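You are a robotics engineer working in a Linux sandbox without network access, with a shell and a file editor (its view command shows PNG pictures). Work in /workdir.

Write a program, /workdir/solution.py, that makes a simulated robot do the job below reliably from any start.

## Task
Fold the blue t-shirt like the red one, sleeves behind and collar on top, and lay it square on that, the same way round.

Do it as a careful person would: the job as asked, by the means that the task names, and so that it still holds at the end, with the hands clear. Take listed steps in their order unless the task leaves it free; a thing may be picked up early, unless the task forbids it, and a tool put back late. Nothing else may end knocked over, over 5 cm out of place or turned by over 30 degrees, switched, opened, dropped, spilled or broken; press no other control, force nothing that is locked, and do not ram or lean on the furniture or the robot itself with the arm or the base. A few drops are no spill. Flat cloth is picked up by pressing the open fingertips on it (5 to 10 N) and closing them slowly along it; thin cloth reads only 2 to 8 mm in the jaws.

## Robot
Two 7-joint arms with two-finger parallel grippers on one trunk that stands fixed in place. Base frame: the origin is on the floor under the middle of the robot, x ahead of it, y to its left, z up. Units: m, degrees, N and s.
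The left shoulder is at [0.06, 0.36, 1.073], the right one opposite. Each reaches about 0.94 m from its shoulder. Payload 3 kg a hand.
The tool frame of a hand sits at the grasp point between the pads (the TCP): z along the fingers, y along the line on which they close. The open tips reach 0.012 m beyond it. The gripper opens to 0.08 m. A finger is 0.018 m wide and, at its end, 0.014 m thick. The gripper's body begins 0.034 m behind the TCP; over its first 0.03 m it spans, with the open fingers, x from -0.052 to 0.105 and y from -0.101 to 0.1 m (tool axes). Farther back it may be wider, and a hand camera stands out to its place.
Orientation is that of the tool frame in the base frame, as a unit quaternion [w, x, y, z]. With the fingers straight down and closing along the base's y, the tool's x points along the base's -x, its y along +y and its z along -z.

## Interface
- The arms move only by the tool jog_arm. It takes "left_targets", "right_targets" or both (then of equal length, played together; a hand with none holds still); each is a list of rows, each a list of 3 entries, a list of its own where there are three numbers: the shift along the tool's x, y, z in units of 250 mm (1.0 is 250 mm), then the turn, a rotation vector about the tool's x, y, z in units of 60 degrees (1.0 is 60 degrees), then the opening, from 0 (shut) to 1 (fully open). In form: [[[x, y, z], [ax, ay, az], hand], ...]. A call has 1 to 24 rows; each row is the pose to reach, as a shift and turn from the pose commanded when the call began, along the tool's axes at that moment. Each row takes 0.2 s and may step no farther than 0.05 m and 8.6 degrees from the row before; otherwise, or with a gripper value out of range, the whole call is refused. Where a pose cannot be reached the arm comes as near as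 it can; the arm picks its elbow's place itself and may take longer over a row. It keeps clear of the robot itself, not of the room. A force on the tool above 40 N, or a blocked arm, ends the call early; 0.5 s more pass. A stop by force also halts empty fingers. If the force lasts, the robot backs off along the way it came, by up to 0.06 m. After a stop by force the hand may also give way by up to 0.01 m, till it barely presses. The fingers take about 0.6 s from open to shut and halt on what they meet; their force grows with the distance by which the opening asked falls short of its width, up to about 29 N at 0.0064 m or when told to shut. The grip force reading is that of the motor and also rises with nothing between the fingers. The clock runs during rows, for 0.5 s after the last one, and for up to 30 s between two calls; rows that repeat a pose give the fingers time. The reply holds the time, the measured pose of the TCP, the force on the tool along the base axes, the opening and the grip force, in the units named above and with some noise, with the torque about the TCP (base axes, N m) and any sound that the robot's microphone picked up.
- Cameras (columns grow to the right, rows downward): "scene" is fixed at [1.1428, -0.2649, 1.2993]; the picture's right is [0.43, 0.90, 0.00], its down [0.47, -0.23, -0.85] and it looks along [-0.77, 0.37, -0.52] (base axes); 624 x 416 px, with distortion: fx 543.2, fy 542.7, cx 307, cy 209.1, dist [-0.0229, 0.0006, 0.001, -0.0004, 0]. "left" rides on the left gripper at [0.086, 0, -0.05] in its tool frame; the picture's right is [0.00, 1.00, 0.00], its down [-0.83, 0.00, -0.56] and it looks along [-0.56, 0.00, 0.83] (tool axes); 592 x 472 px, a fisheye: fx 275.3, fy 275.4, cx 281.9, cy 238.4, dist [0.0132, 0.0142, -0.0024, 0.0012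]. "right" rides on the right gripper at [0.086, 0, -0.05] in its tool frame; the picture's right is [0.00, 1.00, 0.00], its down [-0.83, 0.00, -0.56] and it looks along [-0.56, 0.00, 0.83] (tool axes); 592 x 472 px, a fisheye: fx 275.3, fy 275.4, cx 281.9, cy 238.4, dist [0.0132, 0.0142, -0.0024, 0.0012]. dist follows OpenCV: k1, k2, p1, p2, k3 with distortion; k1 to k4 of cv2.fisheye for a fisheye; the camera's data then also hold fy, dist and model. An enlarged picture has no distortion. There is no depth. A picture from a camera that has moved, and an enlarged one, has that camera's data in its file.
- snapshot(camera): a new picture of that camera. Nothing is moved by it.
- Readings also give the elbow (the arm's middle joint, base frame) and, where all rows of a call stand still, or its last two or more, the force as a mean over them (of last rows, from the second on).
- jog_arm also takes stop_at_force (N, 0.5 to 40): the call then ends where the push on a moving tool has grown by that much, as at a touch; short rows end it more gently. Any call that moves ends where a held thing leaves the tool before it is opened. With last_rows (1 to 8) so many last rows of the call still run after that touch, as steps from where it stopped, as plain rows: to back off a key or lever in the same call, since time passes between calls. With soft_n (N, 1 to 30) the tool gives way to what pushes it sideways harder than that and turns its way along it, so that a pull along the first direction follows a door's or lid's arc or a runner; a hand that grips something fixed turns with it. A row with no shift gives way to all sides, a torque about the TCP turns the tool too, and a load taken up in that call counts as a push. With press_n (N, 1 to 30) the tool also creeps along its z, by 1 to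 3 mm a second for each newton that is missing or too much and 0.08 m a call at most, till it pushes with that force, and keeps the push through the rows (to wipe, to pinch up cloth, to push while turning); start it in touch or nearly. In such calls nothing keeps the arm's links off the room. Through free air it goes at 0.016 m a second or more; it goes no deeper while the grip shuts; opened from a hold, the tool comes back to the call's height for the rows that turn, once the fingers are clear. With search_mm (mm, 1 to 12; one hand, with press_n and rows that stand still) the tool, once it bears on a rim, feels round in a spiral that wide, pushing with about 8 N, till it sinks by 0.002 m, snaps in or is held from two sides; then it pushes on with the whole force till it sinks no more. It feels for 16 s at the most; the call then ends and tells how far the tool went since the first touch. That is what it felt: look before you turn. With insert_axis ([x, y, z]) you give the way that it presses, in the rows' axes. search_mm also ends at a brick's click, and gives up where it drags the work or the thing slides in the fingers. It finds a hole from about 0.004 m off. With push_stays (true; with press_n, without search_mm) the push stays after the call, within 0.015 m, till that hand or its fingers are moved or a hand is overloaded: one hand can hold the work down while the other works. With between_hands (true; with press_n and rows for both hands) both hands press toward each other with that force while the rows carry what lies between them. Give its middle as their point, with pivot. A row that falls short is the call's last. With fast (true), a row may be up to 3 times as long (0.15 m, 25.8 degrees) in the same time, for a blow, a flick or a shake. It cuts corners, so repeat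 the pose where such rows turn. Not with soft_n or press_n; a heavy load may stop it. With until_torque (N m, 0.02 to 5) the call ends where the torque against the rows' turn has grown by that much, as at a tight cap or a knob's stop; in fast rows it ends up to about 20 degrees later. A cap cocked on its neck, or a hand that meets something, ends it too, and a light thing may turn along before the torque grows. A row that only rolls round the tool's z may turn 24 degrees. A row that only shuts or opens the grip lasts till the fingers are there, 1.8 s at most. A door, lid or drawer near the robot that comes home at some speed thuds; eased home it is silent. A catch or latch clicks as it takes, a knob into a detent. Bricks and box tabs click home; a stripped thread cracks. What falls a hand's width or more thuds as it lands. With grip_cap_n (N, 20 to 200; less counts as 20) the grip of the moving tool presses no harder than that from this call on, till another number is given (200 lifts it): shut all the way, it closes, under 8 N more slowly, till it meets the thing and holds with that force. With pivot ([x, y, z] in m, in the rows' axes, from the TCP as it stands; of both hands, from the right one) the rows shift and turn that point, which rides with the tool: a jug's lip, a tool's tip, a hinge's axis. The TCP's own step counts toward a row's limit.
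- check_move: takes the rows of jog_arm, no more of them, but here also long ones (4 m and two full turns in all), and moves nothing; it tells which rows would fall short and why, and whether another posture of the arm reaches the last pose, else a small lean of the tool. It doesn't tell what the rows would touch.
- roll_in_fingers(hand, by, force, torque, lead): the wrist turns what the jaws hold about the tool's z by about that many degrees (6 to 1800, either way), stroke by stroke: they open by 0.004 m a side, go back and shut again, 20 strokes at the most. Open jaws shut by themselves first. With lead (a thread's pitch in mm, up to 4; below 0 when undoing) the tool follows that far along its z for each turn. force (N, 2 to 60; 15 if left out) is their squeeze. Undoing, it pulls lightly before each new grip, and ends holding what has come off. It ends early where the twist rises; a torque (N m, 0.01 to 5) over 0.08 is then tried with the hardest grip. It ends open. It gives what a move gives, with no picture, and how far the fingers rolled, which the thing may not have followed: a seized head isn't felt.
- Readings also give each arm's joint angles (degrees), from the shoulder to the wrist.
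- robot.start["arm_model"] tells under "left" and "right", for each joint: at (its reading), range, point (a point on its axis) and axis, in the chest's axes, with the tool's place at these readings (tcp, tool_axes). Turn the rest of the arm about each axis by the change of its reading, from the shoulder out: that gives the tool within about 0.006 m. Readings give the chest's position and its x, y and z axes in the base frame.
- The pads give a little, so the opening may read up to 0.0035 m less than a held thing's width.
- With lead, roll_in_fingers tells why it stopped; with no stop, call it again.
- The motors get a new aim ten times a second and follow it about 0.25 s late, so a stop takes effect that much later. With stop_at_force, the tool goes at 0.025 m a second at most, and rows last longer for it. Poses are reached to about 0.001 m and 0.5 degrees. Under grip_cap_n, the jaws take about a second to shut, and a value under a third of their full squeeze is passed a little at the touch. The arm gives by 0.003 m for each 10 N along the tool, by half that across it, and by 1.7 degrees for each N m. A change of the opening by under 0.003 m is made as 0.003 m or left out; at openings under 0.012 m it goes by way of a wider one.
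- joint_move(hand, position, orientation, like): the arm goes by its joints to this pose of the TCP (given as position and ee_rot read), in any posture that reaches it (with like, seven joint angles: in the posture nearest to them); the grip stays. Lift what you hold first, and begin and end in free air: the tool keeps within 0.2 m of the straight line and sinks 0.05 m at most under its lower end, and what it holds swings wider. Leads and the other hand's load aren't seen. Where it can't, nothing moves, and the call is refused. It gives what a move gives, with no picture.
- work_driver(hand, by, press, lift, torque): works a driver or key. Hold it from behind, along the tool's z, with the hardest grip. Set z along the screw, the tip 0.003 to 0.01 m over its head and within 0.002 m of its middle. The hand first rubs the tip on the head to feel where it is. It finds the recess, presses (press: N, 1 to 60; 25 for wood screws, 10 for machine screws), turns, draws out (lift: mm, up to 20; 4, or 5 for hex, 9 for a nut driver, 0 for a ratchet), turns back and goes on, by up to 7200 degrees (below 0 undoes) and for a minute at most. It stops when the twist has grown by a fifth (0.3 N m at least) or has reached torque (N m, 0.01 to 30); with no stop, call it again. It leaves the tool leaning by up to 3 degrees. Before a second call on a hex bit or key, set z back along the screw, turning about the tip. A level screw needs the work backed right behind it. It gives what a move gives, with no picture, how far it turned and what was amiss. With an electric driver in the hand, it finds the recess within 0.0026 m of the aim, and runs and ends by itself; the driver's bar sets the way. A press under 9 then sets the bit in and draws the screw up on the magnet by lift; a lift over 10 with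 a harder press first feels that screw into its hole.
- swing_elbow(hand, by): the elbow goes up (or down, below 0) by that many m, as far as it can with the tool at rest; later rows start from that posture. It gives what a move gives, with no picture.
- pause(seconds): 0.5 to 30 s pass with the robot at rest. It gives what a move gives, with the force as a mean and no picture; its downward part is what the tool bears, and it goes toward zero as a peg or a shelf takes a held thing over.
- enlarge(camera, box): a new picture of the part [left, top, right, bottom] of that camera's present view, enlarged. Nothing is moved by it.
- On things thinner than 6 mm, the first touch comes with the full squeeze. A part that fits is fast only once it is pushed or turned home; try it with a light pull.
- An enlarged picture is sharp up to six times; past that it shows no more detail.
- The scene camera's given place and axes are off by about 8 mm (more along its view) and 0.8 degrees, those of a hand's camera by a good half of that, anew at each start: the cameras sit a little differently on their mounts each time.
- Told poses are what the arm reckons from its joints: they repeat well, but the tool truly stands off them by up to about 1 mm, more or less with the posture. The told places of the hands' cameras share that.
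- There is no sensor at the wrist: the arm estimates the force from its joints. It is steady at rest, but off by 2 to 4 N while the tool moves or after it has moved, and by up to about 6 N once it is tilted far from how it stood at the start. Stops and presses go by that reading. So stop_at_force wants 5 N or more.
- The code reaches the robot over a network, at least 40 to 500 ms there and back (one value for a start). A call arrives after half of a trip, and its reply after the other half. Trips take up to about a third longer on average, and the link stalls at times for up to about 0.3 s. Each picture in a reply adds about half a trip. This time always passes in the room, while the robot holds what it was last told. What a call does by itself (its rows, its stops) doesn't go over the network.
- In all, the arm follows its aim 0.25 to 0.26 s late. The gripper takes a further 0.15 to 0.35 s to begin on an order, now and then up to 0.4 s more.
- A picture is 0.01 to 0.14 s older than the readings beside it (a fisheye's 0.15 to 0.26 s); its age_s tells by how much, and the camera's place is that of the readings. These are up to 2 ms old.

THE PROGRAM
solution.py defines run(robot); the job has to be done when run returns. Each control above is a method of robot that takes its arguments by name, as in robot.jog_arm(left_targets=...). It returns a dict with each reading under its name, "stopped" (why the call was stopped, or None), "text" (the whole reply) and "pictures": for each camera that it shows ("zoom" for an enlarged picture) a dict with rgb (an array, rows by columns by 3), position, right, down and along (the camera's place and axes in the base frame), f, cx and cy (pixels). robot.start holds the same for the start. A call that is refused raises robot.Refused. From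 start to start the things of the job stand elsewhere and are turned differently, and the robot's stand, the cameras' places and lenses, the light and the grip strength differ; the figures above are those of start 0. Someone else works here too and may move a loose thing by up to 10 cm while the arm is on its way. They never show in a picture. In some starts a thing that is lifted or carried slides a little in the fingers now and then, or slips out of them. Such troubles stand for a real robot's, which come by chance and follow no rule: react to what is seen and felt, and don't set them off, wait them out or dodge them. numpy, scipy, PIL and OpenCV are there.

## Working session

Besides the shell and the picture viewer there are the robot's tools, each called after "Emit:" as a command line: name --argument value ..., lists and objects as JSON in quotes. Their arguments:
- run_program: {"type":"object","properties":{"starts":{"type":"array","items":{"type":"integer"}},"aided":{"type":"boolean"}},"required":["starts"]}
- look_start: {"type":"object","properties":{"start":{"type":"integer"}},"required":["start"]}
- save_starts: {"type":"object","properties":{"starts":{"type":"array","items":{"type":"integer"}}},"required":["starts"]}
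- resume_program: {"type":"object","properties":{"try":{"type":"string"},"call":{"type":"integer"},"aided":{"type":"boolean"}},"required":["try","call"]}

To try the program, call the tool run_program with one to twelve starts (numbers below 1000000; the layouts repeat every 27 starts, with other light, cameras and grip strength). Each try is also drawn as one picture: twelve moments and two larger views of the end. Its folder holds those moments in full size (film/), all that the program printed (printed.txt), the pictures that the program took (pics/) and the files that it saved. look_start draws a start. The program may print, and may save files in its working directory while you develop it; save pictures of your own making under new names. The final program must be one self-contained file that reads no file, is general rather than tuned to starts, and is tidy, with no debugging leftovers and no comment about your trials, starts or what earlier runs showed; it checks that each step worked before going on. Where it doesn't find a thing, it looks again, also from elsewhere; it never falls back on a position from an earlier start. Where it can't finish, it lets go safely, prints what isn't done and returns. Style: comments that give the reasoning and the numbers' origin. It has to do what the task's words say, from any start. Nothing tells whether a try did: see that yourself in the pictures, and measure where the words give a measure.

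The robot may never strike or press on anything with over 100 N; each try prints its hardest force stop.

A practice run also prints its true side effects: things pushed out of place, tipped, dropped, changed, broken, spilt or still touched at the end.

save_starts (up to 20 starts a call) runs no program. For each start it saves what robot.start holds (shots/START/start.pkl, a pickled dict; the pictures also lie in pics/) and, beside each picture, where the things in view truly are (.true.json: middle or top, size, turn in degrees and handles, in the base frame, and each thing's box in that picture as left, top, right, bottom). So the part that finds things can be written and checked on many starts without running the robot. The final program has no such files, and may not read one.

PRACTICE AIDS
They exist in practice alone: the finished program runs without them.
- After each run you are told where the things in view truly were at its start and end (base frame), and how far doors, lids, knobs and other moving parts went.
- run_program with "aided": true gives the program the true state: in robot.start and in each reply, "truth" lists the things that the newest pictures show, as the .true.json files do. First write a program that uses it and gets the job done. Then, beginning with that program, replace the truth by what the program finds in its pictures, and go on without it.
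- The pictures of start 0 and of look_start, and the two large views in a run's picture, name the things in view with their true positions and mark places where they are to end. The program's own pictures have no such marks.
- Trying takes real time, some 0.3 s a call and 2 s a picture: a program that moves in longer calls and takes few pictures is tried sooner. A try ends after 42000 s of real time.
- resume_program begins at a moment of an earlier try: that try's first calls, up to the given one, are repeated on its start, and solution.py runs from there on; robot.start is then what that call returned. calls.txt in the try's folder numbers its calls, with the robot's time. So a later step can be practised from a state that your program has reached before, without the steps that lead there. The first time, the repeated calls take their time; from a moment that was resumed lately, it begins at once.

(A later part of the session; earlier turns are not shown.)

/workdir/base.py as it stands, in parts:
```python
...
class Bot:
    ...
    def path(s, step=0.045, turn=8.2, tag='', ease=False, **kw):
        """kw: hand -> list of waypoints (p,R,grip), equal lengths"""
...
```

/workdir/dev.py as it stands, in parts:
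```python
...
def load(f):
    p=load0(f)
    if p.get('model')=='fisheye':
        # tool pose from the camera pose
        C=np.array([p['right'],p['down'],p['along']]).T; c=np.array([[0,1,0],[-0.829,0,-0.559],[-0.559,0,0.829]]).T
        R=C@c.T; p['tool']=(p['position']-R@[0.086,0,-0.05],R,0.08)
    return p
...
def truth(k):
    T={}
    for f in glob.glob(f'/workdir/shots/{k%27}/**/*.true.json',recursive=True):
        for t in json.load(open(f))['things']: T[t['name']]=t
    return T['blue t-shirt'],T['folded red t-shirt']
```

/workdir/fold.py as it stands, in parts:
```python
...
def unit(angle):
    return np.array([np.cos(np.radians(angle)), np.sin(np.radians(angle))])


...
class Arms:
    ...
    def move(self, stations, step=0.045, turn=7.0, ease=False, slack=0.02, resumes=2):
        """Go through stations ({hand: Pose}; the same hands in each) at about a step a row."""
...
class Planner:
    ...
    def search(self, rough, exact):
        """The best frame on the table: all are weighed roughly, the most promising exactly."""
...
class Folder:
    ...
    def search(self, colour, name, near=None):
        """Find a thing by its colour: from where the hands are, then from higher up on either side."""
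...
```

View /workdir/tmp/a.jpg

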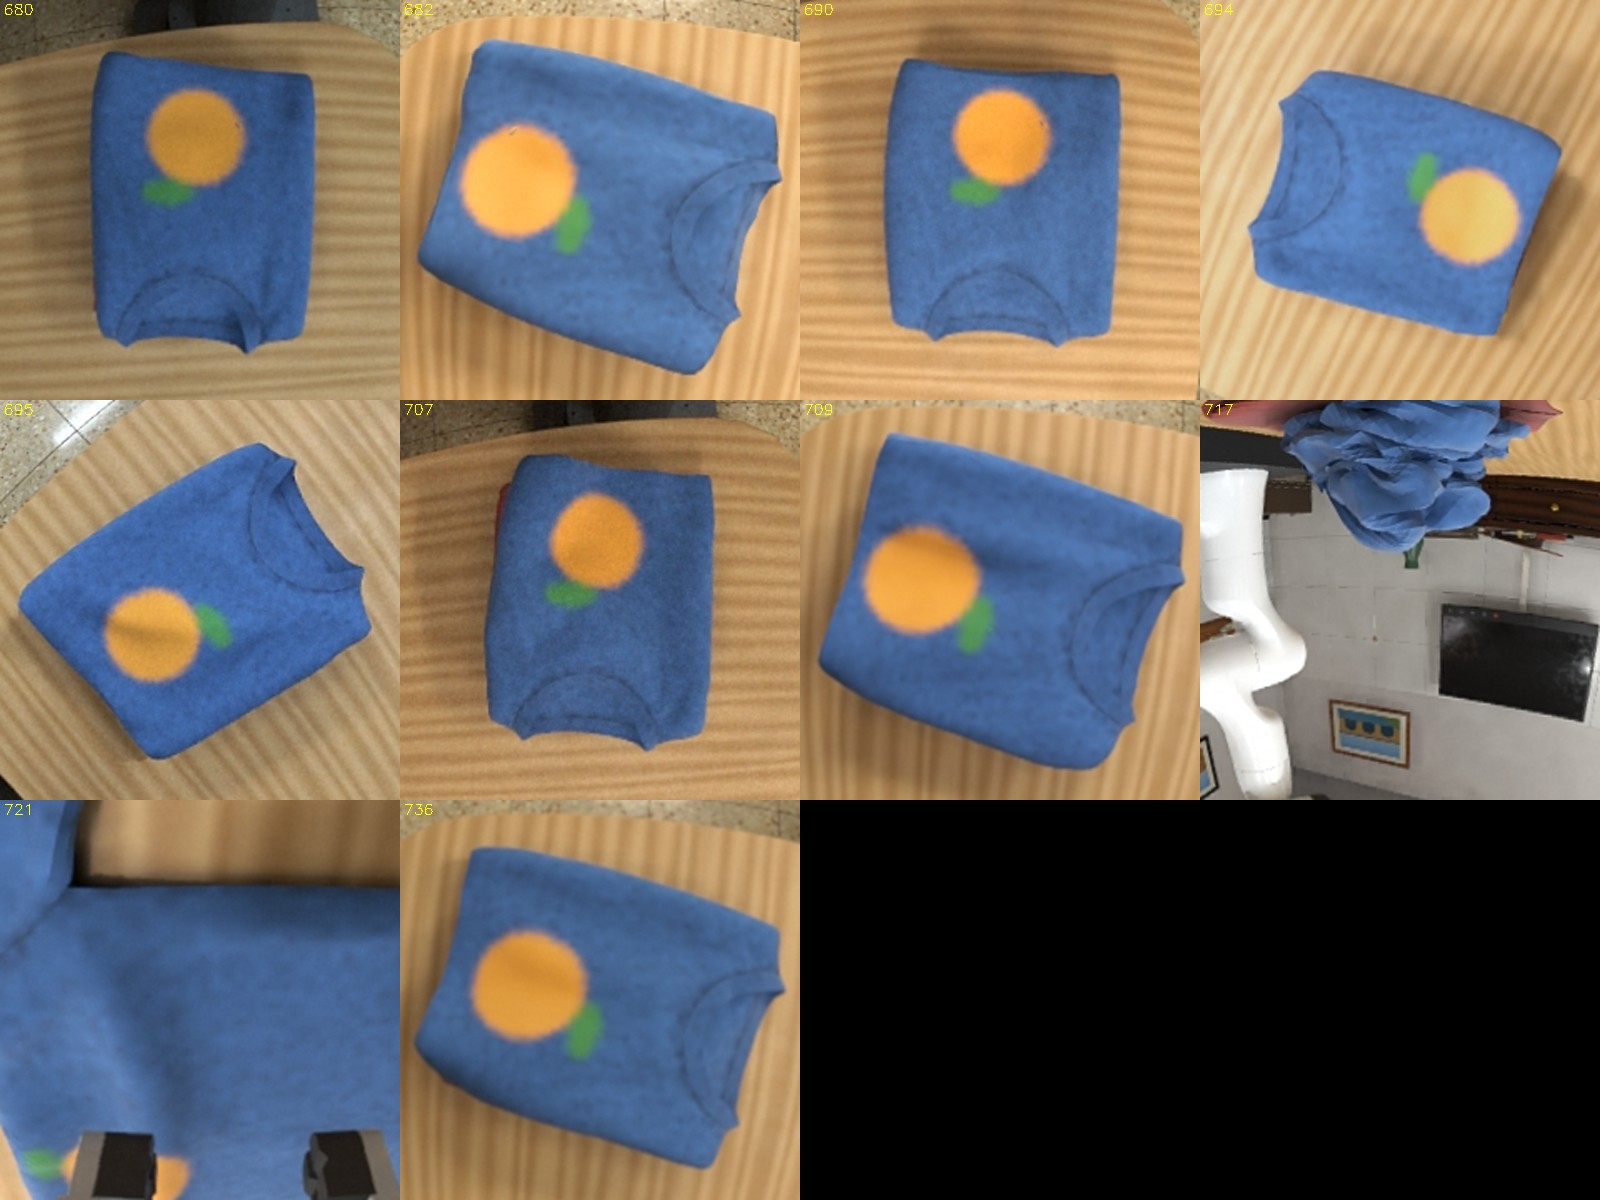

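```bash
cd /workdir && sed -n 127,150p runs/038_start717/log.txt | sed 's/ e\[[^]]*\]//g; s/, /,/g; s/>move//' | cut -c1-200; cat mont.py | head -30; ls runs/038_start717/film | head -20
```

```text
124 [1604] t=230.5 stack>take>raise_elbows n0 l[0.386,-0.303,0.833] F1.1 w0.0515 r[0.55,-0.303,0.833] F3.3 w0.0517 
125 [1605] t=231.5 stack>take>raise_elbows n0 l[0.386,-0.303,0.833] F1.6 w0.0515 r[0.55,-0.303,0.833] F3.3 w0.0517 
   126 pics/152_left.png stack>take>picture [[0.56,-0.242,0.732],[0.516,-0.536,0.733],[0.496,-0.588,0.731],[0.477,-0.223,0.731]] [0.591,-0.396,0.732] 0.53 0.765
   127 pics/153_right.png stack>take>picture [[0.56,-0.242,0.732],[0.516,-0.536,0.733],[0.496,-0.588,0.731],[0.477,-0.223,0.731]] [0.591,-0.396,0.732] 0.53 0.765
128 [1620] t=234.5 stack>take n10 l[0.385,-0.302,0.76] F4.1 w0.0515 r[0.551,-0.303,0.759] F3.0 w0.0517 
129 [1652] t=235.9 stack>take>press>stay n4 l[0.386,-0.302,0.751] F2.2 w0.0515 r[0.55,-0.303,0.752] F3.5 w0.0517 
130 [1687] t=237.3 stack>take>press>stay n4 l[0.388,-0.303,0.748] F8.7 w0.0515 r[0.549,-0.302,0.748] F9.8 w0.0517 
131 [1720] t=238.7 stack>take>press>stay n4 l[0.388,-0.303,0.747] F11.0 w0.0515 r[0.549,-0.302,0.748] F12.5 w0.0517 
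132 [1949] t=245.3 stack>take>stay n2 l[0.389,-0.304,0.747] F11.5 w0.0083 r[0.55,-0.302,0.748] F11.7 w0.008 
133 [2094] t=250.2 stack>carry_and_lay n21 l[0.401,-0.05,1.164] F1.2 w0.0077 r[0.57,-0.057,1.167] F1.5 w0.0075 
   134 pics/162_left.png stack>picture [[0.578,-0.046,1.109],[0.548,-0.034,0.907],[0.508,-0.07,0.836],[0.514,-0.029,1.03]] [0.607,-0.06,1.079] 0.09 1.175
   135 pics/163_right.png stack>picture [[0.578,-0.046,1.109],[0.549,-0.04,0.906],[0.511,-0.083,0.836],[0.515,-0.024,1.031]] [0.608,-0.062,1.079] 0.11 1.175
136 [2188] t=254.1 stack n9 l[0.397,-0.199,0.992] F0.5 w0.0077 r[0.565,-0.205,0.991] F0.2 w0.0075 
137 [2315] t=257.7 stack n11 l[0.404,-0.013,0.824] F1.0 w0.0077 r[0.571,-0.017,0.825] F3.3 w0.0073 
138 [2364] t=258.9 stack>release>stay n1 l[0.404,-0.013,0.824] F1.1 w0.0278 r[0.571,-0.017,0.825] F4.8 w0.0283 
139 [2409] t=261.8 stack>release n3 l[0.372,0.009,0.939] F-0.3 w0.0278 r[0.604,0.007,0.937] F2.3 w0.0283 
140 [2412] t=264.9 check>look>travel n11F l[0.56,-0.093,1.076] F0.5 w0.08 r[0.361,-0.573,1.088] F1.4 w0.08 
141 [2413] t=266.0 check>look>pause n0 l[0.56,-0.093,1.076] F-0.5 w0.08 r[0.361,-0.572,1.088] F1.9 w0.08 
   142 pics/171_left.png check>look>picture [[0.576,-0.05,0.773],[0.539,-0.126,0.774],[0.496,-0.081,0.773],[0.513,-0.125,0.78]] [0.607,-0.096,0.773] 0.33 0.815
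parcel: edges off by [-0.007 -0.02   0.006  0.011],size by [0.014 0.031],collar by 0.002,sticks out by 0.005,fills 0.89 of its rectangle
Mishap in the step "check": the parcel is not neat.
143 [2415] t=267.1 put_down>stay n1 l[0.56,-0.093,1.076] F-0.5 w0.08 r[0.361,-0.572,1.088] F1.9 w0.08 
144 [2416] t=267.9 put_down>part_arms n1 l[0.56,-0.093,1.076] F-0.6 w0.08 r[0.363,-0.572,1.091] F1.7 w0.08 
145 [2416] t=269.1 put_down>part_arms>raise_elbows n0 l[0.56,-0.093,1.076] F0.6 w0.08 r[0.364,-0.572,1.091] F2.6 w0.08 
import cv2,numpy as np,sys,glob,os
def mont(files,out,cols=3,w=592,h=472):
    ims=[]
    for f in files:
        a=cv2.imread(f) if isinstance(f,str) else f
        s=min(w/a.shape[1],h/a.shape[0]); a=cv2.resize(a,None,fx=s,fy=s,interpolation=cv2.INTER_AREA if s<1 else cv2.INTER_CUBIC)
        c=np.zeros((h,w,3),'u1'); c[:a.shape[0],:a.shape[1]]=a[:h,:w]
        if isinstance(f,str): cv2.putText(c,f.split('/')[1][:12]+' '+os.path.basename(f)[:-4],(4,14),0,0.45,(0,255,255),1)
        ims.append(c)
    while len(ims)%cols: ims.append(ims[0]*0)
    cv2.imwrite(out,np.vstack([np.hstack(ims[i:i+cols]) for i in range(0,len(ims),cols)]),[cv2.IMWRITE_JPEG_QUALITY,90])
if __name__=='__main__':
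    cols,w,h=map(int,sys.argv[1:4])
    mont(sys.argv[4:],'tmp/a.jpg',cols,w,h)
00_0s.png
01_13s.png
02_33s.png
03_55s.png
04_73s.png
05_123s.png
06_147s.png
07_186s.png
08_221s.png
09_281s.png
10_332s.png
11_392s.png
```

```bash
cd /workdir && p=runs/038_start717/pics; ls $p | grep png | sed -n '140,175p' | tr '\n' ' '; python3 mont.py 3 520 420 $p/143_right.png $p/162_left.png $p/163_right.png $p/16[4-5]*.png $p/171_left.png
```

```text
[ WARN:0@0.047] global loadsave.cpp:275 findDecoder imread_('runs/038_start717/pics/16[4-5]*.png'): can't open/read file: check file path/integrity
Traceback (most recent call last):
  File "/workdir/mont.py", line 14, in <module>
    mont(sys.argv[4:],'tmp/a.jpg',cols,w,h)
    ~~~~^^^^^^^^^^^^^^^^^^^^^^^^^^^^^^^^^^^
  File "/workdir/mont.py", line 6, in mont
    s=min(w/a.shape[1],h/a.shape[0]); a=cv2.resize(a,None,fx=s,fy=s,interpolation=cv2.INTER_AREA if s<1 else cv2.INTER_CUBIC)
            ^^^^^^^
AttributeError: 'NoneType' object has no attribute 'shape'
```

View /workdir/tmp/a.jpg

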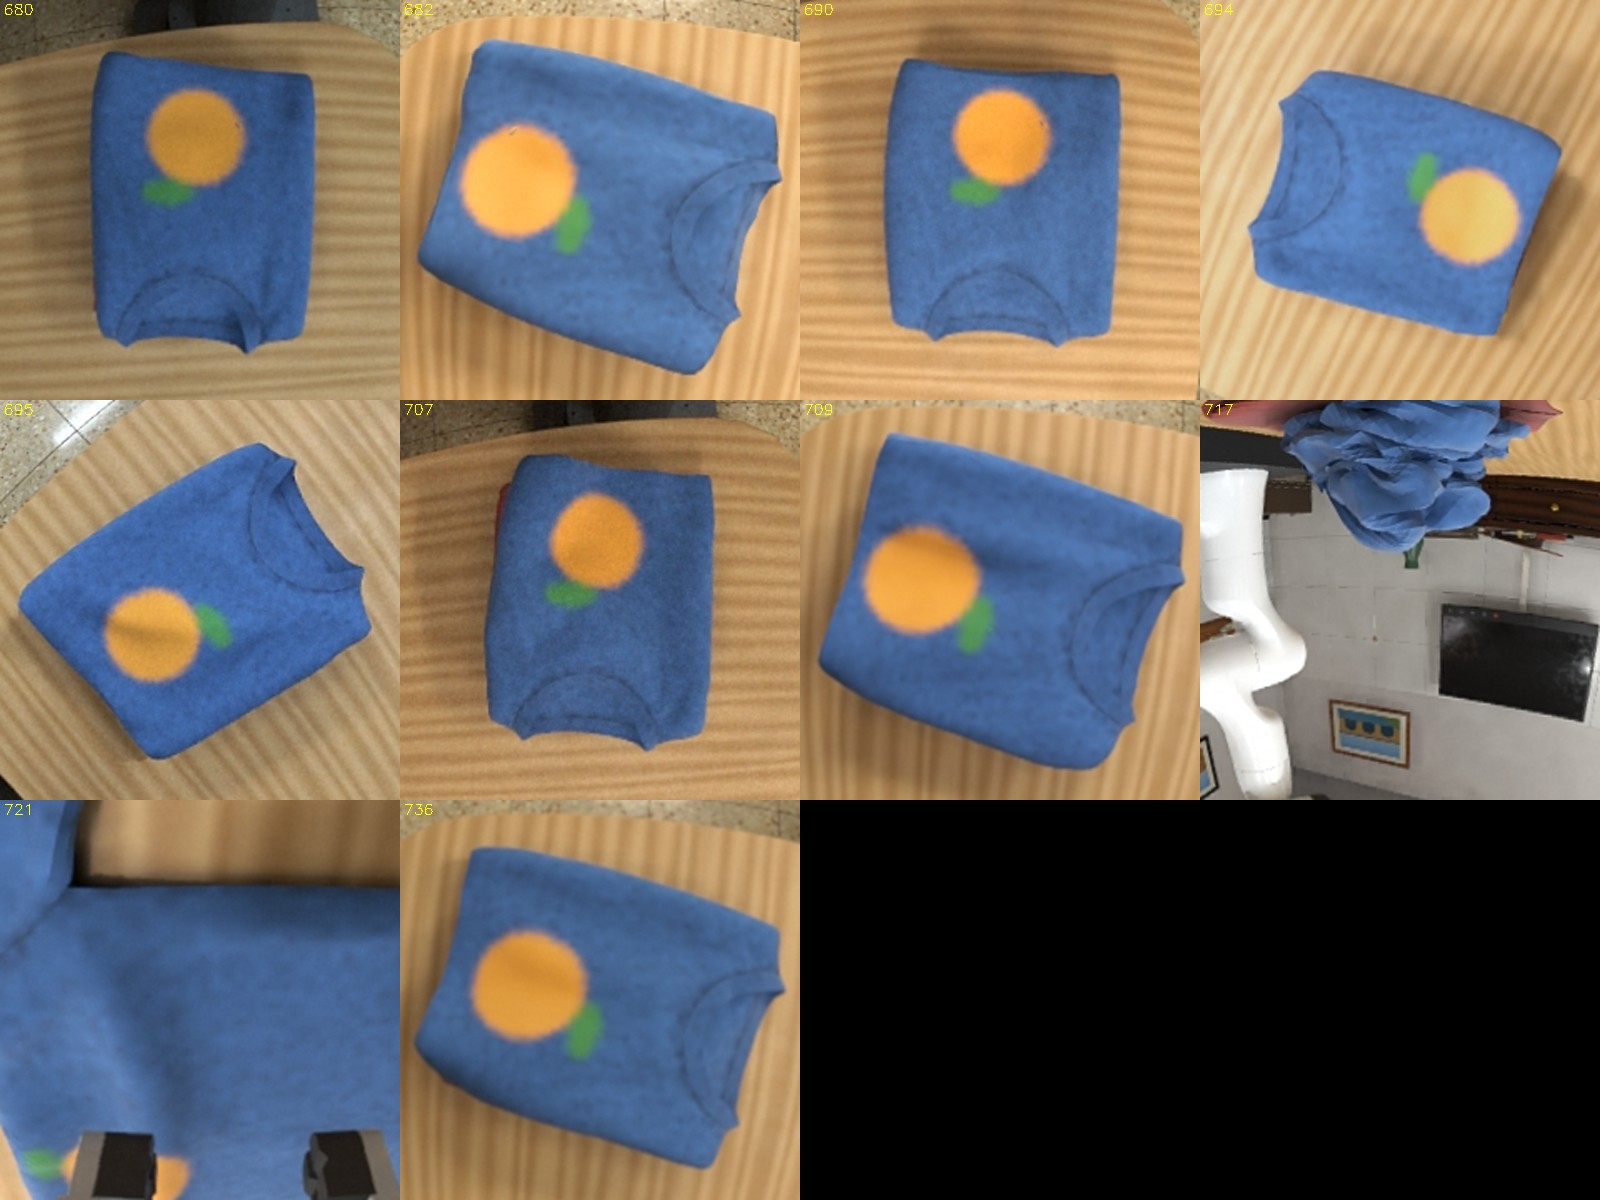

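```bash
cd /workdir && p=runs/038_start717/pics; python3 mont.py 2 592 472 $p/143_right.png $p/171_left.png && cat fin.py; grep -h "stack>take>stay\|^parcel" runs/038_*/log.txt | sed 's/ e\[[^]]*\]//g; s/, /,/g' | cut -c1-170
```

```text
"""final look of each unaided try: python3 fin.py run"""
from dev import *
import sys
ims=[]
for d in sorted(glob.glob(f'runs/{sys.argv[1]}_*')):
    f=sorted(glob.glob(d+'/pics/*.png'))[-1]
    a=cv2.imread(f); p=load(f)
    m=F.is_blue(p['rgb'])
    try:
        b,_=F.main_blob(m); y,x=np.argwhere(b).mean(0).astype(int)
    except Exception: y,x=236,296
    y=np.clip(y,120,472-120); x=np.clip(x,120,592-120)
    a=cv2.resize(a[y-120:y+120,x-120:x+120],(400,400),interpolation=cv2.INTER_CUBIC)
    cv2.putText(a,d.split('start')[1],(3,14),0,0.5,(0,255,255),1); ims.append(a)
mont.mont(ims,'tmp/a.jpg',4,400,400)
122 [2013] t=240.5 stack>take>stay n2 l[0.397,-0.326,0.748] F10.5 w0.0077 r[0.556,-0.337,0.748] F10.5 w0.0085 
parcel: edges off by [-0.014  0.007  0.002 -0.   ],size by [ 0.016 -0.007],collar by -0.010,sticks out by 0.006,fills 0.91 of its rectangle
123 [2181] t=264.7 stack>take>stay n2 l[0.659,-0.042,0.747] F6.2 w0.0076 r[0.597,-0.191,0.747] F7.5 w0.0076 
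parcel: edges off by [-0.    -0.01   0.003  0.003],size by [0.003 0.013],collar by 0.002,sticks out by 0.008,fills 0.87 of its rectangle
123 [1941] t=218.2 stack>take>stay n2 l[0.385,-0.307,0.748] F8.4 w0.007 r[0.545,-0.307,0.748] F8.7 w0.0067 
parcel: edges off by [-0.007 -0.003 -0.     0.   ],size by [0.007 0.004],collar by -0.003,sticks out by 0.007,fills 0.91 of its rectangle
114 [2238] t=255.4 stack>take>stay n2 l[0.383,-0.343,0.746] F7.5 w0.0078 r[0.544,-0.362,0.748] F7.9 w0.0073 
parcel: edges off by [0.005 0.002 0.008 0.001],size by [ 0.003 -0.001],collar by -0.006,sticks out by 0.003,fills 0.92 of its rectangle
114 [1965] t=213.4 stack>take>stay n2 l[0.745,0.057,0.748] F9.5 w0.0068 r[0.635,-0.053,0.748] F8.3 w0.0072 
parcel: edges off by [-0.019 -0.001  0.005  0.004],size by [0.024 0.005],collar by 0.009,sticks out by 0.004,fills 0.90 of its rectangle
123 [2374] t=252.7 stack>take>stay n2 l[0.392,-0.323,0.747] F9.8 w0.0074 r[0.552,-0.342,0.747] F10.0 w0.0082 
parcel: edges off by [-0.008  0.004  0.005  0.004],size by [ 0.012 -0.001],collar by -0.010,sticks out by 0.007,fills 0.87 of its rectangle
120 [2050] t=261.4 stack>take>stay n2 l[0.665,-0.04,0.747] F7.3 w0.0085 r[0.602,-0.19,0.747] F7.2 w0.0066 
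parcel: edges off by [ 0.    -0.009  0.003  0.003],size by [0.002 0.013],collar by 0.001,sticks out by 0.005,fills 0.88 of its rectangle
132 [1949] t=245.3 stack>take>stay n2 l[0.389,-0.304,0.747] F11.5 w0.0083 r[0.55,-0.302,0.748] F11.7 w0.008 
parcel: edges off by [-0.007 -0.02   0.006  0.011],size by [0.014 0.031],collar by 0.002,sticks out by 0.005,fills 0.89 of its rectangle
119 [2186] t=247.1 stack>take>stay n2 l[0.671,-0.041,0.748] F8.2 w0.0083 r[0.603,-0.189,0.747] F7.9 w0.0085 
parcel: edges off by [-0.006 -0.001  0.005 -0.001],size by [ 0.011 -0.   ],collar by 0.001,sticks out by 0.006,fills 0.89 of its rectangle
```

View /workdir/tmp/a.jpg

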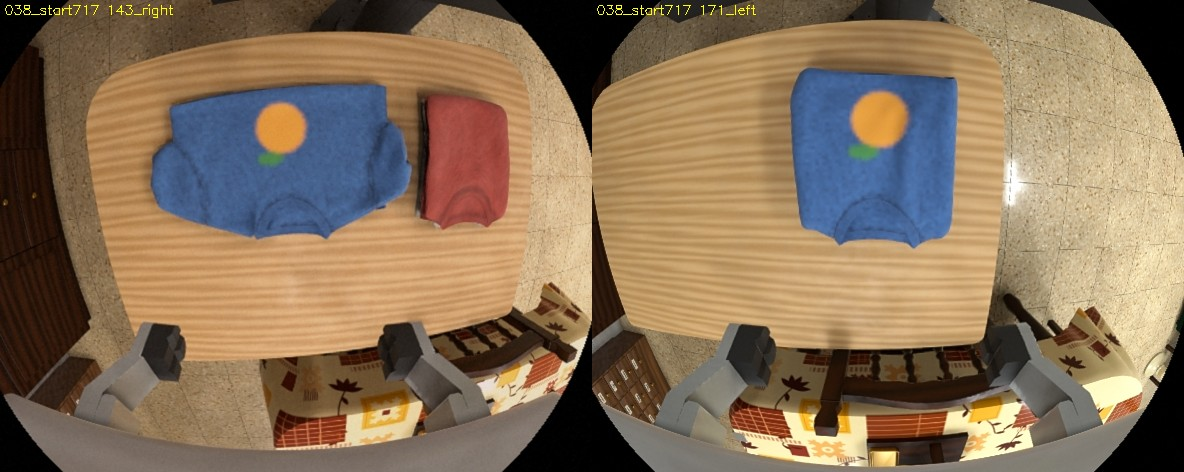

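```bash
cd /workdir && cat > t45.py <<'EOF'
import glob,re,numpy as np,os,sys
num=lambda s:[float(x) for x in re.findall(r'-?\d+\.\d*',s)]
R=[]
for d in sorted(glob.glob('runs/0*_start*')):
    run=int(d[5:8]); k=int(d.split('start')[1].split('_')[0])
    if run<int(sys.argv[1]): continue
    f=d+'/log.txt'
    if not os.path.exists(f): continue
    L=open(f).read().split('\n'); dbl=None
    for i,l in enumerate(L):
        if l.startswith('doubled'): dbl=num(l)
        if l.startswith('parcel'):
            v=num(l); mv=[x for x in L[:i] if re.search(r' stack>move(>move)? n',x)][-2:]
            P=[np.array([num(m.split(' l[')[1].split(']')[0]),num(m.split(' r[')[1].split(']')[0])]) for m in mv]
            W=[float(x) for x in re.findall(r' w(\S+)',mv[-1])]; Fz=[float(x) for x in re.findall(r' F(\S+)',mv[-1])]
            import dev; ang=dev.truth(k)[1]['yaw']+90; way=(P[1]-P[0]).mean(0)[:2]; side=int(np.sign(way@dev.F.unit(ang+90)))
            held,far=(v[3],-v[1]) if side>0 else (-v[1],v[3])
            R.append([run,k,k%27,side,held,far,v[5],side*v[6],-v[0],v[2],v[4],dbl[0],dbl[1],P[1][:,2].mean()-0.77,P[0][:,2].mean()-0.77,np.linalg.norm(way),v[7]])
R=np.array(R); np.save('tmp/R.npy',R)
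print('run start lay side | held far width collar | fold top length | dbl back | zend zout way out')
for r in R[np.lexsort((R[:,0],R[:,2]))]: print(*[f'{int(x):4d}' for x in r[:4]],*[f'{int(round(1000*x)):4d}' for x in r[4:]])
print('mean',(R[:,4:].mean(0)*1000).round(1)); print('sd',(R[:,4:].std(0)*1000).round(1))
EOF
python3 t45.py 20
```

```text
run start lay side | held far width collar | fold top length | dbl back | zend zout way out
  29  437    5    1    1   -2    0  -14   22    2   24  238   60   26  188  188    8
  30  545    5    1    1   -3   -3  -10   11    0   12  232   55   28  188  187    6
  38  680    5    1    0   -7   -7  -10   14    2   16  232   56   27  188  188    6
  38  707    5    1    4   -4   -1  -10    8    5   12  231   57   27  188  187    7
  26  330    6    1    0   -4   -4   -6    5   -1    5  229   56   26  186  188    4
  23  115    7    1   24    6   29  -10    9   -2    7  232   60   36  188  189   10
  23  142    7    1   23   -2   20  -12    7   -2    6  224   51   40  186  187    5
  26  331    7    1    1    8   10    8   35  -32    2  223   52   28  186  186    4
  26  358    7    1    2    3    4   -5   31  -23    8  232   57   28  186  189    6
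  26  358    7    1    5   -1    3   -4   16   -6   10  231   56   28  187  186    5
  29  439    7    1    2    0    3  -14   22    9   31  249   72   28  188  188    9
  29  466    7    1    5    8   13   -2    8    5   13  235   59   29  186  187    4
  29  493    7    1    9    4   12    0    1    2    2  224   51   30  188  190    7
  30  520    7    1   21  -14    7  -15    8   -2    6  224   53   36  190  186    6
  30  547    7    1   20   11   30   -7   19    4   24  236   60   34  188  187    4
  30  601    7    1    3    1    4    0    8    5   13  233   60   27  186  188    7
  30  628    7    1   18    3   21   -2   -1    2    1  225   51   35  187  188    5
  30  655    7    1   23   -1   21  -12    6    7   13  227   58   37  192  184    5
  38  682    7    1    3   10   13    2    0    3    3  226   51   28  188  188    8
  38  709    7    1    3    9   13    1    0    3    2  223   50   28  188  187    5
  38  736    7    1   -1    1    0    1    6    5   11  232   58   28  188  188    6
  23  116    8    1    3   -5   -2   -5   11    1   12  231   56   28  189  187    4
  26  333    9    1    8   -6    2   -1   -3    7    4  228   54   26  188  184    4
  26  334   10   -1   -1    7    7    0   16    2   18  232   60   30  188  188    8
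  26  335   11    1    2   -9   -7   -4    5    6   11  233   57   28  190  186    3
  29  444   12    1   -2    7    6    1    0    6    5  232   54   28  188  188    3
  23  123   15    1    3    2    5   -3    8    7   14  230   59   25  188  188    4
  26  339   15    1    0   -7   -6  -11    4    0    5  227   55   28  188  189    2
  29  447   15    1    1    9    9   -3    6    4   10  233   60   26  188  186    3
  38  690   15    1    0    3    4   -3    7    0    7  224   51   26  188  188    7
  38  717   15    1   11   20   31    2    7    6   14  233   61   54  222  187    5
  29  449   17    1    7   -1    6    0    0    3    3  225   54   26  188  188    3
  29  450   18    1    0  -14  -14   -5   -2    4    2  227   50   26  188  187    5
  23  127   19    1    2   -1    1  -11   14    4   17  234   60   26  188  189    4
  26  343   19    1    4  -10   -7  -17    3    5    8  223   52   26  186  187    9
  29  451   19    1    5   -1    3  -10    4    0    4  227   53   26  187  188    4
  38  694   19    1    1   -2   -1   -6   -5    8    3  222   50   27  190  187    3
  38  695   20   -1    1    4    5   -9   19    5   24  240   63   26  188  188    4
  29  453   21    1    0   -3   -4   -4    0    5    4  226   54   25  187  187    2
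  23  130   22    1    0   -4   -4   -7    5    4   10  232   59   30  191  188    1
  29  454   22    1    1   -1    0    2   -1    6    5  227   50   26  188  187    4
  29  456   24    1    1   10   11    5    1    4    5  234   57   28  190  186    3
mean [  5.1   0.6   5.5  -5.    8.    1.7   9.7 230.   56.   29.2 188.8 187.4
   5. ]
sd [ 7.2  6.9 10.2  5.8  8.7  7.3  6.9  5.3  4.4  5.3  5.3  1.1  2. ]
```

```bash
cd /workdir && grep "feel" runs/038_start717/log.txt | sed 's/, /,/g; s/>move//' | cut -c1-200; python3 - <<'EOF'
from dev import *
for f in sorted(glob.glob('runs/0[23]*/state.pkl')):
    try: s=pickle.load(open(f,'rb')); print(f[5:17],round(s['level'],4),round(s['planner'].pile.top,4),end=' | ')
    except Exception: pass
EOF
```

```text
30 [42] t=27.5 survey>feel>travel n8F l[0.362,0.571,1.087] F1.1 w0.08 e[-0.11,0.47,1.33,18,-48] r[0.629,-0.667,0.948] F0.8 w0.04 e[0.24,-0.46,1.33,-32,24] 
31 [46] t=32.7 survey>feel>travel n19 l[0.362,0.572,1.088] F-0.3 w0.08 e[-0.11,0.47,1.33,18,-47] r[0.619,-0.615,0.81] F1.9 w0.04 e[0.28,-0.47,1.29,-28,34] 
32 [50] t=37.7 survey>feel>press>stay n22 l[0.362,0.572,1.088] F-0.4 w0.08 e[-0.11,0.47,1.33,18,-47] r[0.62,-0.616,0.781] F3.9 w0.04 e[0.29,-0.48,1.27,-28,38] 
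33 [51] t=39.1 survey>feel>press>stay n4 l[0.362,0.572,1.088] F-0.5 w0.08 e[-0.11,0.47,1.33,18,-47] r[0.62,-0.615,0.778] F3.8 w0.04 e[0.29,-0.48,1.27,-28,38] 
34 [52] t=40.6 survey>feel>press>stay n4 l[0.362,0.572,1.088] F-0.4 w0.08 e[-0.11,0.47,1.33,18,-47] r[0.62,-0.616,0.772] F4.2 w0.04 e[0.29,-0.48,1.27,-28,39] 
35 [53] t=42.0 survey>feel>press>stay n4 l[0.362,0.572,1.088] F-0.4 w0.08 e[-0.11,0.47,1.33,18,-47] r[0.62,-0.616,0.768] F3.6 w0.04 e[0.3,-0.48,1.27,-28,39] 
36 [54] t=43.4 survey>feel>press>stay n4 l[0.362,0.572,1.088] F-0.4 w0.08 e[-0.11,0.47,1.33,18,-47] r[0.62,-0.615,0.764] F3.0 w0.04 e[0.3,-0.48,1.26,-28,40] 
37 [55] t=44.8 survey>feel>press>stay n4 l[0.362,0.572,1.088] F-0.6 w0.08 e[-0.11,0.47,1.33,18,-47] r[0.62,-0.616,0.759] F1.4 w0.04 e[0.3,-0.48,1.26,-28,40] 
38 [56] t=46.2 survey>feel>press>stay n4 l[0.362,0.572,1.088] F-0.7 w0.08 e[-0.11,0.47,1.33,18,-47] r[0.62,-0.616,0.752] F4.2 w0.04 e[0.3,-0.48,1.26,-28,41] 
39 [57] t=47.7 survey>feel>press>stay n4 l[0.362,0.572,1.088] F-0.6 w0.08 e[-0.11,0.47,1.33,18,-47] r[0.62,-0.616,0.748] F3.1 w0.04 e[0.3,-0.48,1.25,-28,42] 
40 [58] t=49.1 survey>feel>press>stay n4 l[0.362,0.572,1.088] F-0.7 w0.08 e[-0.11,0.47,1.33,18,-47] r[0.62,-0.616,0.743] F3.6 w0.04 e[0.3,-0.48,1.25,-28,42] 
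41 [60] t=50.5 survey>feel>press>stay n4 l[0.362,0.572,1.088] F-0.6 w0.08 e[-0.11,0.47,1.33,18,-47] r[0.62,-0.616,0.743] F7.8 w0.04 e[0.31,-0.48,1.25,-28,43] 
45 [67] t=57.9 survey>feel>travel n2F l[0.363,0.574,1.091] F0.2 w0.08 e[-0.11,0.47,1.33,18,-47] r[0.503,-0.137,0.951] F1.1 w0.04 e[0.14,-0.32,1.39,-5,2] 
46 [70] t=62.1 survey>feel>travel n14 l[0.363,0.573,1.09] F-0.6 w0.08 e[-0.11,0.47,1.33,18,-47] r[0.493,-0.093,0.853] F0.9 w0.04 e[0.22,-0.31,1.35,2,17] 
47 [74] t=67.1 survey>feel>press>stay n22 l[0.363,0.573,1.09] F1.0 w0.08 e[-0.11,0.47,1.33,18,-47] r[0.493,-0.093,0.835] F3.3 w0.04 e[0.24,-0.31,1.34,4,20] 
48 [75] t=68.5 survey>feel>press>stay n4 l[0.363,0.573,1.09] F0.9 w0.08 e[-0.11,0.47,1.33,18,-47] r[0.493,-0.093,0.831] F3.3 w0.04 e[0.24,-0.31,1.34,4,21] 
49 [76] t=69.9 survey>feel>press>stay n4 l[0.363,0.573,1.09] F0.9 w0.08 e[-0.11,0.47,1.33,18,-47] r[0.493,-0.093,0.827] F3.1 w0.04 e[0.24,-0.31,1.34,4,21] 
50 [77] t=71.3 survey>feel>press>stay n4 l[0.363,0.573,1.09] F0.9 w0.08 e[-0.11,0.47,1.33,18,-47] r[0.493,-0.093,0.824] F2.8 w0.04 e[0.24,-0.31,1.34,5,22] 
51 [78] t=72.8 survey>feel>press>stay n4 l[0.363,0.573,1.09] F0.9 w0.08 e[-0.11,0.47,1.33,18,-47] r[0.493,-0.093,0.82] F1.9 w0.04 e[0.25,-0.31,1.34,5,22] 
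52 [80] t=74.2 survey>feel>press>stay n4 l[0.363,0.573,1.09] F0.9 w0.08 e[-0.11,0.47,1.33,18,-47] r[0.493,-0.093,0.815] F4.1 w0.04 e[0.25,-0.31,1.33,5,23] 
53 [81] t=75.6 survey>feel>press>stay n4 l[0.363,0.573,1.09] F0.9 w0.08 e[-0.11,0.47,1.33,18,-47] r[0.493,-0.093,0.813] F4.5 w0.04 e[0.25,-0.31,1.33,6,23] 
020_start109 0.7303 0.7671 | 020_start110 0.7305 0.7679 | 020_start111 0.7302 0.7903 | 020_start112 0.7307 0.7687 | 020_start113 0.7303 0.7688 | 020_start114 0.7302 0.7675 | 020_start116 0.7306 0.7681 | 020_start117 0.7302 0.767 | 020_start123 0.7302 0.7676 | 020_start127 0.7303 0.7681 | 020_start130 0.7299 0.7674 | 021_start140 0.7303 0.768 | 021_start142 0.7306 0.7671 | 021_start143 0.7309 0.768 | 021_start147 0.73 0.7676 | 021_start150 0.7304 0.7679 | 021_start152 0.7301 0.7662 | 021_start154 0.7299 0.7674 | 021_start169 0.7315 0.7685 | 021_start196 0.7301 0.7682 | 021_start223 0.7298 0.7675 | 021_start250 0.7302 0.7685 | 022_start115 0.7305 0.7678 | 022_start140 0.7304 0.768 | 023_start110 0.7304 0.7666 | 023_start111 0.7301 0.7682 | 023_start112 0.7295 0.7668 | 023_start113 0.7304 0.767 | 023_start114 0.73 0.7673 | 023_start115 0.7304 0.7681 | 023_start116 0.7307 0.769 | 023_start117 0.7306 0.7686 | 023_start123 0.7302 0.7669 | 023_start127 0.7302 0.7673 | 023_start130 0.73 0.7703 | 023_start142 0.7306 0.767 | 024_start115 0.7303 0.768 | 024_start116 0.7306 0.7676 | 026_start330 0.7302 0.7667 | 026_start331 0.7295 0.767 | 026_start332 0.7296 0.7669 | 026_start333 0.7302 0.7681 | 026_start334 0.7304 0.7681 | 026_start335 0.7306 0.7701 | 026_start339 0.7302 0.7687 | 026_start343 0.7304 0.7665 | 026_start358 0.7303 0.767 | 026_start412 0.7301 0.7676 | 029_start437 0.7302 0.7678 | 029_start439 0.7305 0.7677 | 029_start444 0.7303 0.768 | 029_start447 0.731 0.7682 |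 029_start449 0.7305 0.7682 | 029_start450 0.7303 0.7672 | 029_start451 0.7302 0.7674 | 029_start453 0.7302 0.7679 | 029_start454 0.7305 0.7672 | 029_start456 0.7304 0.7688 | 029_start466 0.7302 0.7666 | 029_start493 0.7302 0.7675 | 030_start518 0.7304 0.7695 | 030_start520 0.7304 0.7682 | 030_start545 0.7308 0.7686 | 030_start547 0.7305 0.7678 | 030_start574 0.7291 0.768 | 030_start601 0.7305 0.7663 | 030_start628 0.7303 0.7667 | 030_start655 0.7295 0.7674 | 038_start680 0.7307 0.7688 | 038_start682 0.73 0.7683 | 038_start690 0.7304 0.7688 | 038_start694 0.7307 0.7686 | 038_start695 0.7301 0.7678 | 038_start707 0.7302 0.7678 | 038_start709 0.7307 0.7676 | 038_start717 0.7306 0.8007 | 038_start721 0.7302 0.7673 | 038_start736 0.7302 0.7675 | 
```

```bash
cd /workdir && for r in 038_start736 030_start601 029_start466 038_start682; do echo == $r; grep "take_cuff>take" runs/$r/log.txt | grep -v "travel\|elbows\|picture" | head -12 | sed 's/ r\[.*e\[[^]]*\]//; s/, /,/g; s/>move//; s/spread>take_cuff>//' | cut -c1-150; done; echo; grep -l "take_cuff>take>stay.*force on the tool" runs/*/log.txt; grep -c "force on the tool" runs/0[23]*/log.txt | grep -v ":0"
```

```text
== 038_start736
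50 [261] t=103.3 take n10 l[0.653,0.188,0.754] F0.3 w0.048 e[0.33,0.31,1.26,9,41] 
51 [299] t=104.7 take>press>stay n4 l[0.654,0.189,0.744] F6.4 w0.0481 e[0.33,0.31,1.25,9,43] 
52 [324] t=106.2 take>press>stay n4 l[0.654,0.189,0.744] F8.2 w0.0483 e[0.33,0.31,1.25,9,43] 
53 [366] t=108.0 take>stay n2 l[0.653,0.189,0.743] F-0.7 w0.0037 e[0.33,0.31,1.25,9,43] !! stopped in row 2 (left hand): the force on the tool passed 
== 030_start601
55 [153] t=86.0 take n10 l[0.653,0.189,0.755] F-1.7 w0.0479 e[0.32,0.3,1.26,11,41] 
56 [174] t=87.3 take>press>stay n4 l[0.654,0.189,0.744] F4.2 w0.0483 e[0.33,0.3,1.25,11,43] 
57 [197] t=88.7 take>press>stay n4 l[0.654,0.189,0.744] F6.3 w0.0479 e[0.33,0.3,1.25,11,43] 
58 [238] t=91.0 take>stay n2 l[0.654,0.188,0.742] F-0.3 w0.0049 e[0.33,0.3,1.25,11,43] !! stopped in row 2 (left hand): the force on the tool passed i
== 029_start466
54 [210] t=111.4 take n10 l[0.652,0.19,0.755] F-2.1 w0.0479 e[0.32,0.29,1.26,15,41] 
55 [232] t=113.1 take>press>stay n4 l[0.651,0.19,0.742] F0.9 w0.0479 e[0.33,0.29,1.25,14,42] 
56 [254] t=114.7 take>press>stay n4 l[0.652,0.19,0.742] F5.7 w0.0482 e[0.33,0.29,1.25,14,43] 
57 [275] t=116.0 take>stay n2 l[0.651,0.19,0.742] F0.2 w0.0241 e[0.33,0.29,1.25,14,43] !! stopped in row 1 (left hand): the force on the tool passed i
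71 [358] t=145.1 take n10 l[0.649,0.192,0.754] F-1.5 w0.0479 e[0.33,0.32,1.26,6,41] 
72 [390] t=146.7 take>press>stay n4 l[0.65,0.192,0.742] F2.7 w0.0482 e[0.33,0.32,1.25,7,43] 
73 [429] t=148.4 take>press>stay n4 l[0.65,0.192,0.742] F8.5 w0.0482 e[0.33,0.32,1.25,7,43] 
74 [585] t=155.2 take>stay n2 l[0.649,0.192,0.742] F6.1 w0.0032 e[0.33,0.32,1.25,7,43] 
== 038_start682
54 [249] t=118.1 take n10 l[0.652,0.191,0.754] F0.8 w0.0481 e[0.32,0.3,1.26,12,41] 
55 [278] t=119.7 take>press>stay n4 l[0.653,0.191,0.744] F5.7 w0.0481 e[0.33,0.3,1.25,11,43] 
56 [317] t=121.3 take>press>stay n4 l[0.653,0.191,0.743] F9.1 w0.0481 e[0.33,0.3,1.25,11,43] 
57 [371] t=123.5 take>stay n2 l[0.653,0.19,0.744] F9.4 w0.0035 e[0.33,0.3,1.25,12,43] 

runs/026_start333/log.txt
runs/026_start334/log.txt
runs/029_start466/log.txt
runs/030_start601/log.txt
runs/038_start736/log.txt
runs/020_start114/log.txt:3
runs/026_start332/log.txt:5
runs/026_start333/log.txt:1
runs/026_start334/log.txt:1
runs/026_start358/log.txt:1
runs/029_start466/log.txt:1
runs/029_start493/log.txt:1
runs/030_start601/log.txt:2
runs/030_start628/log.txt:1
runs/030_start655/log.txt:1
runs/031_start34/log.txt:2
runs/031_start7/log.txt:3
runs/033_start655/log.txt:3
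runs/035_start655/log.txt:3
runs/038_start736/log.txt:1
```

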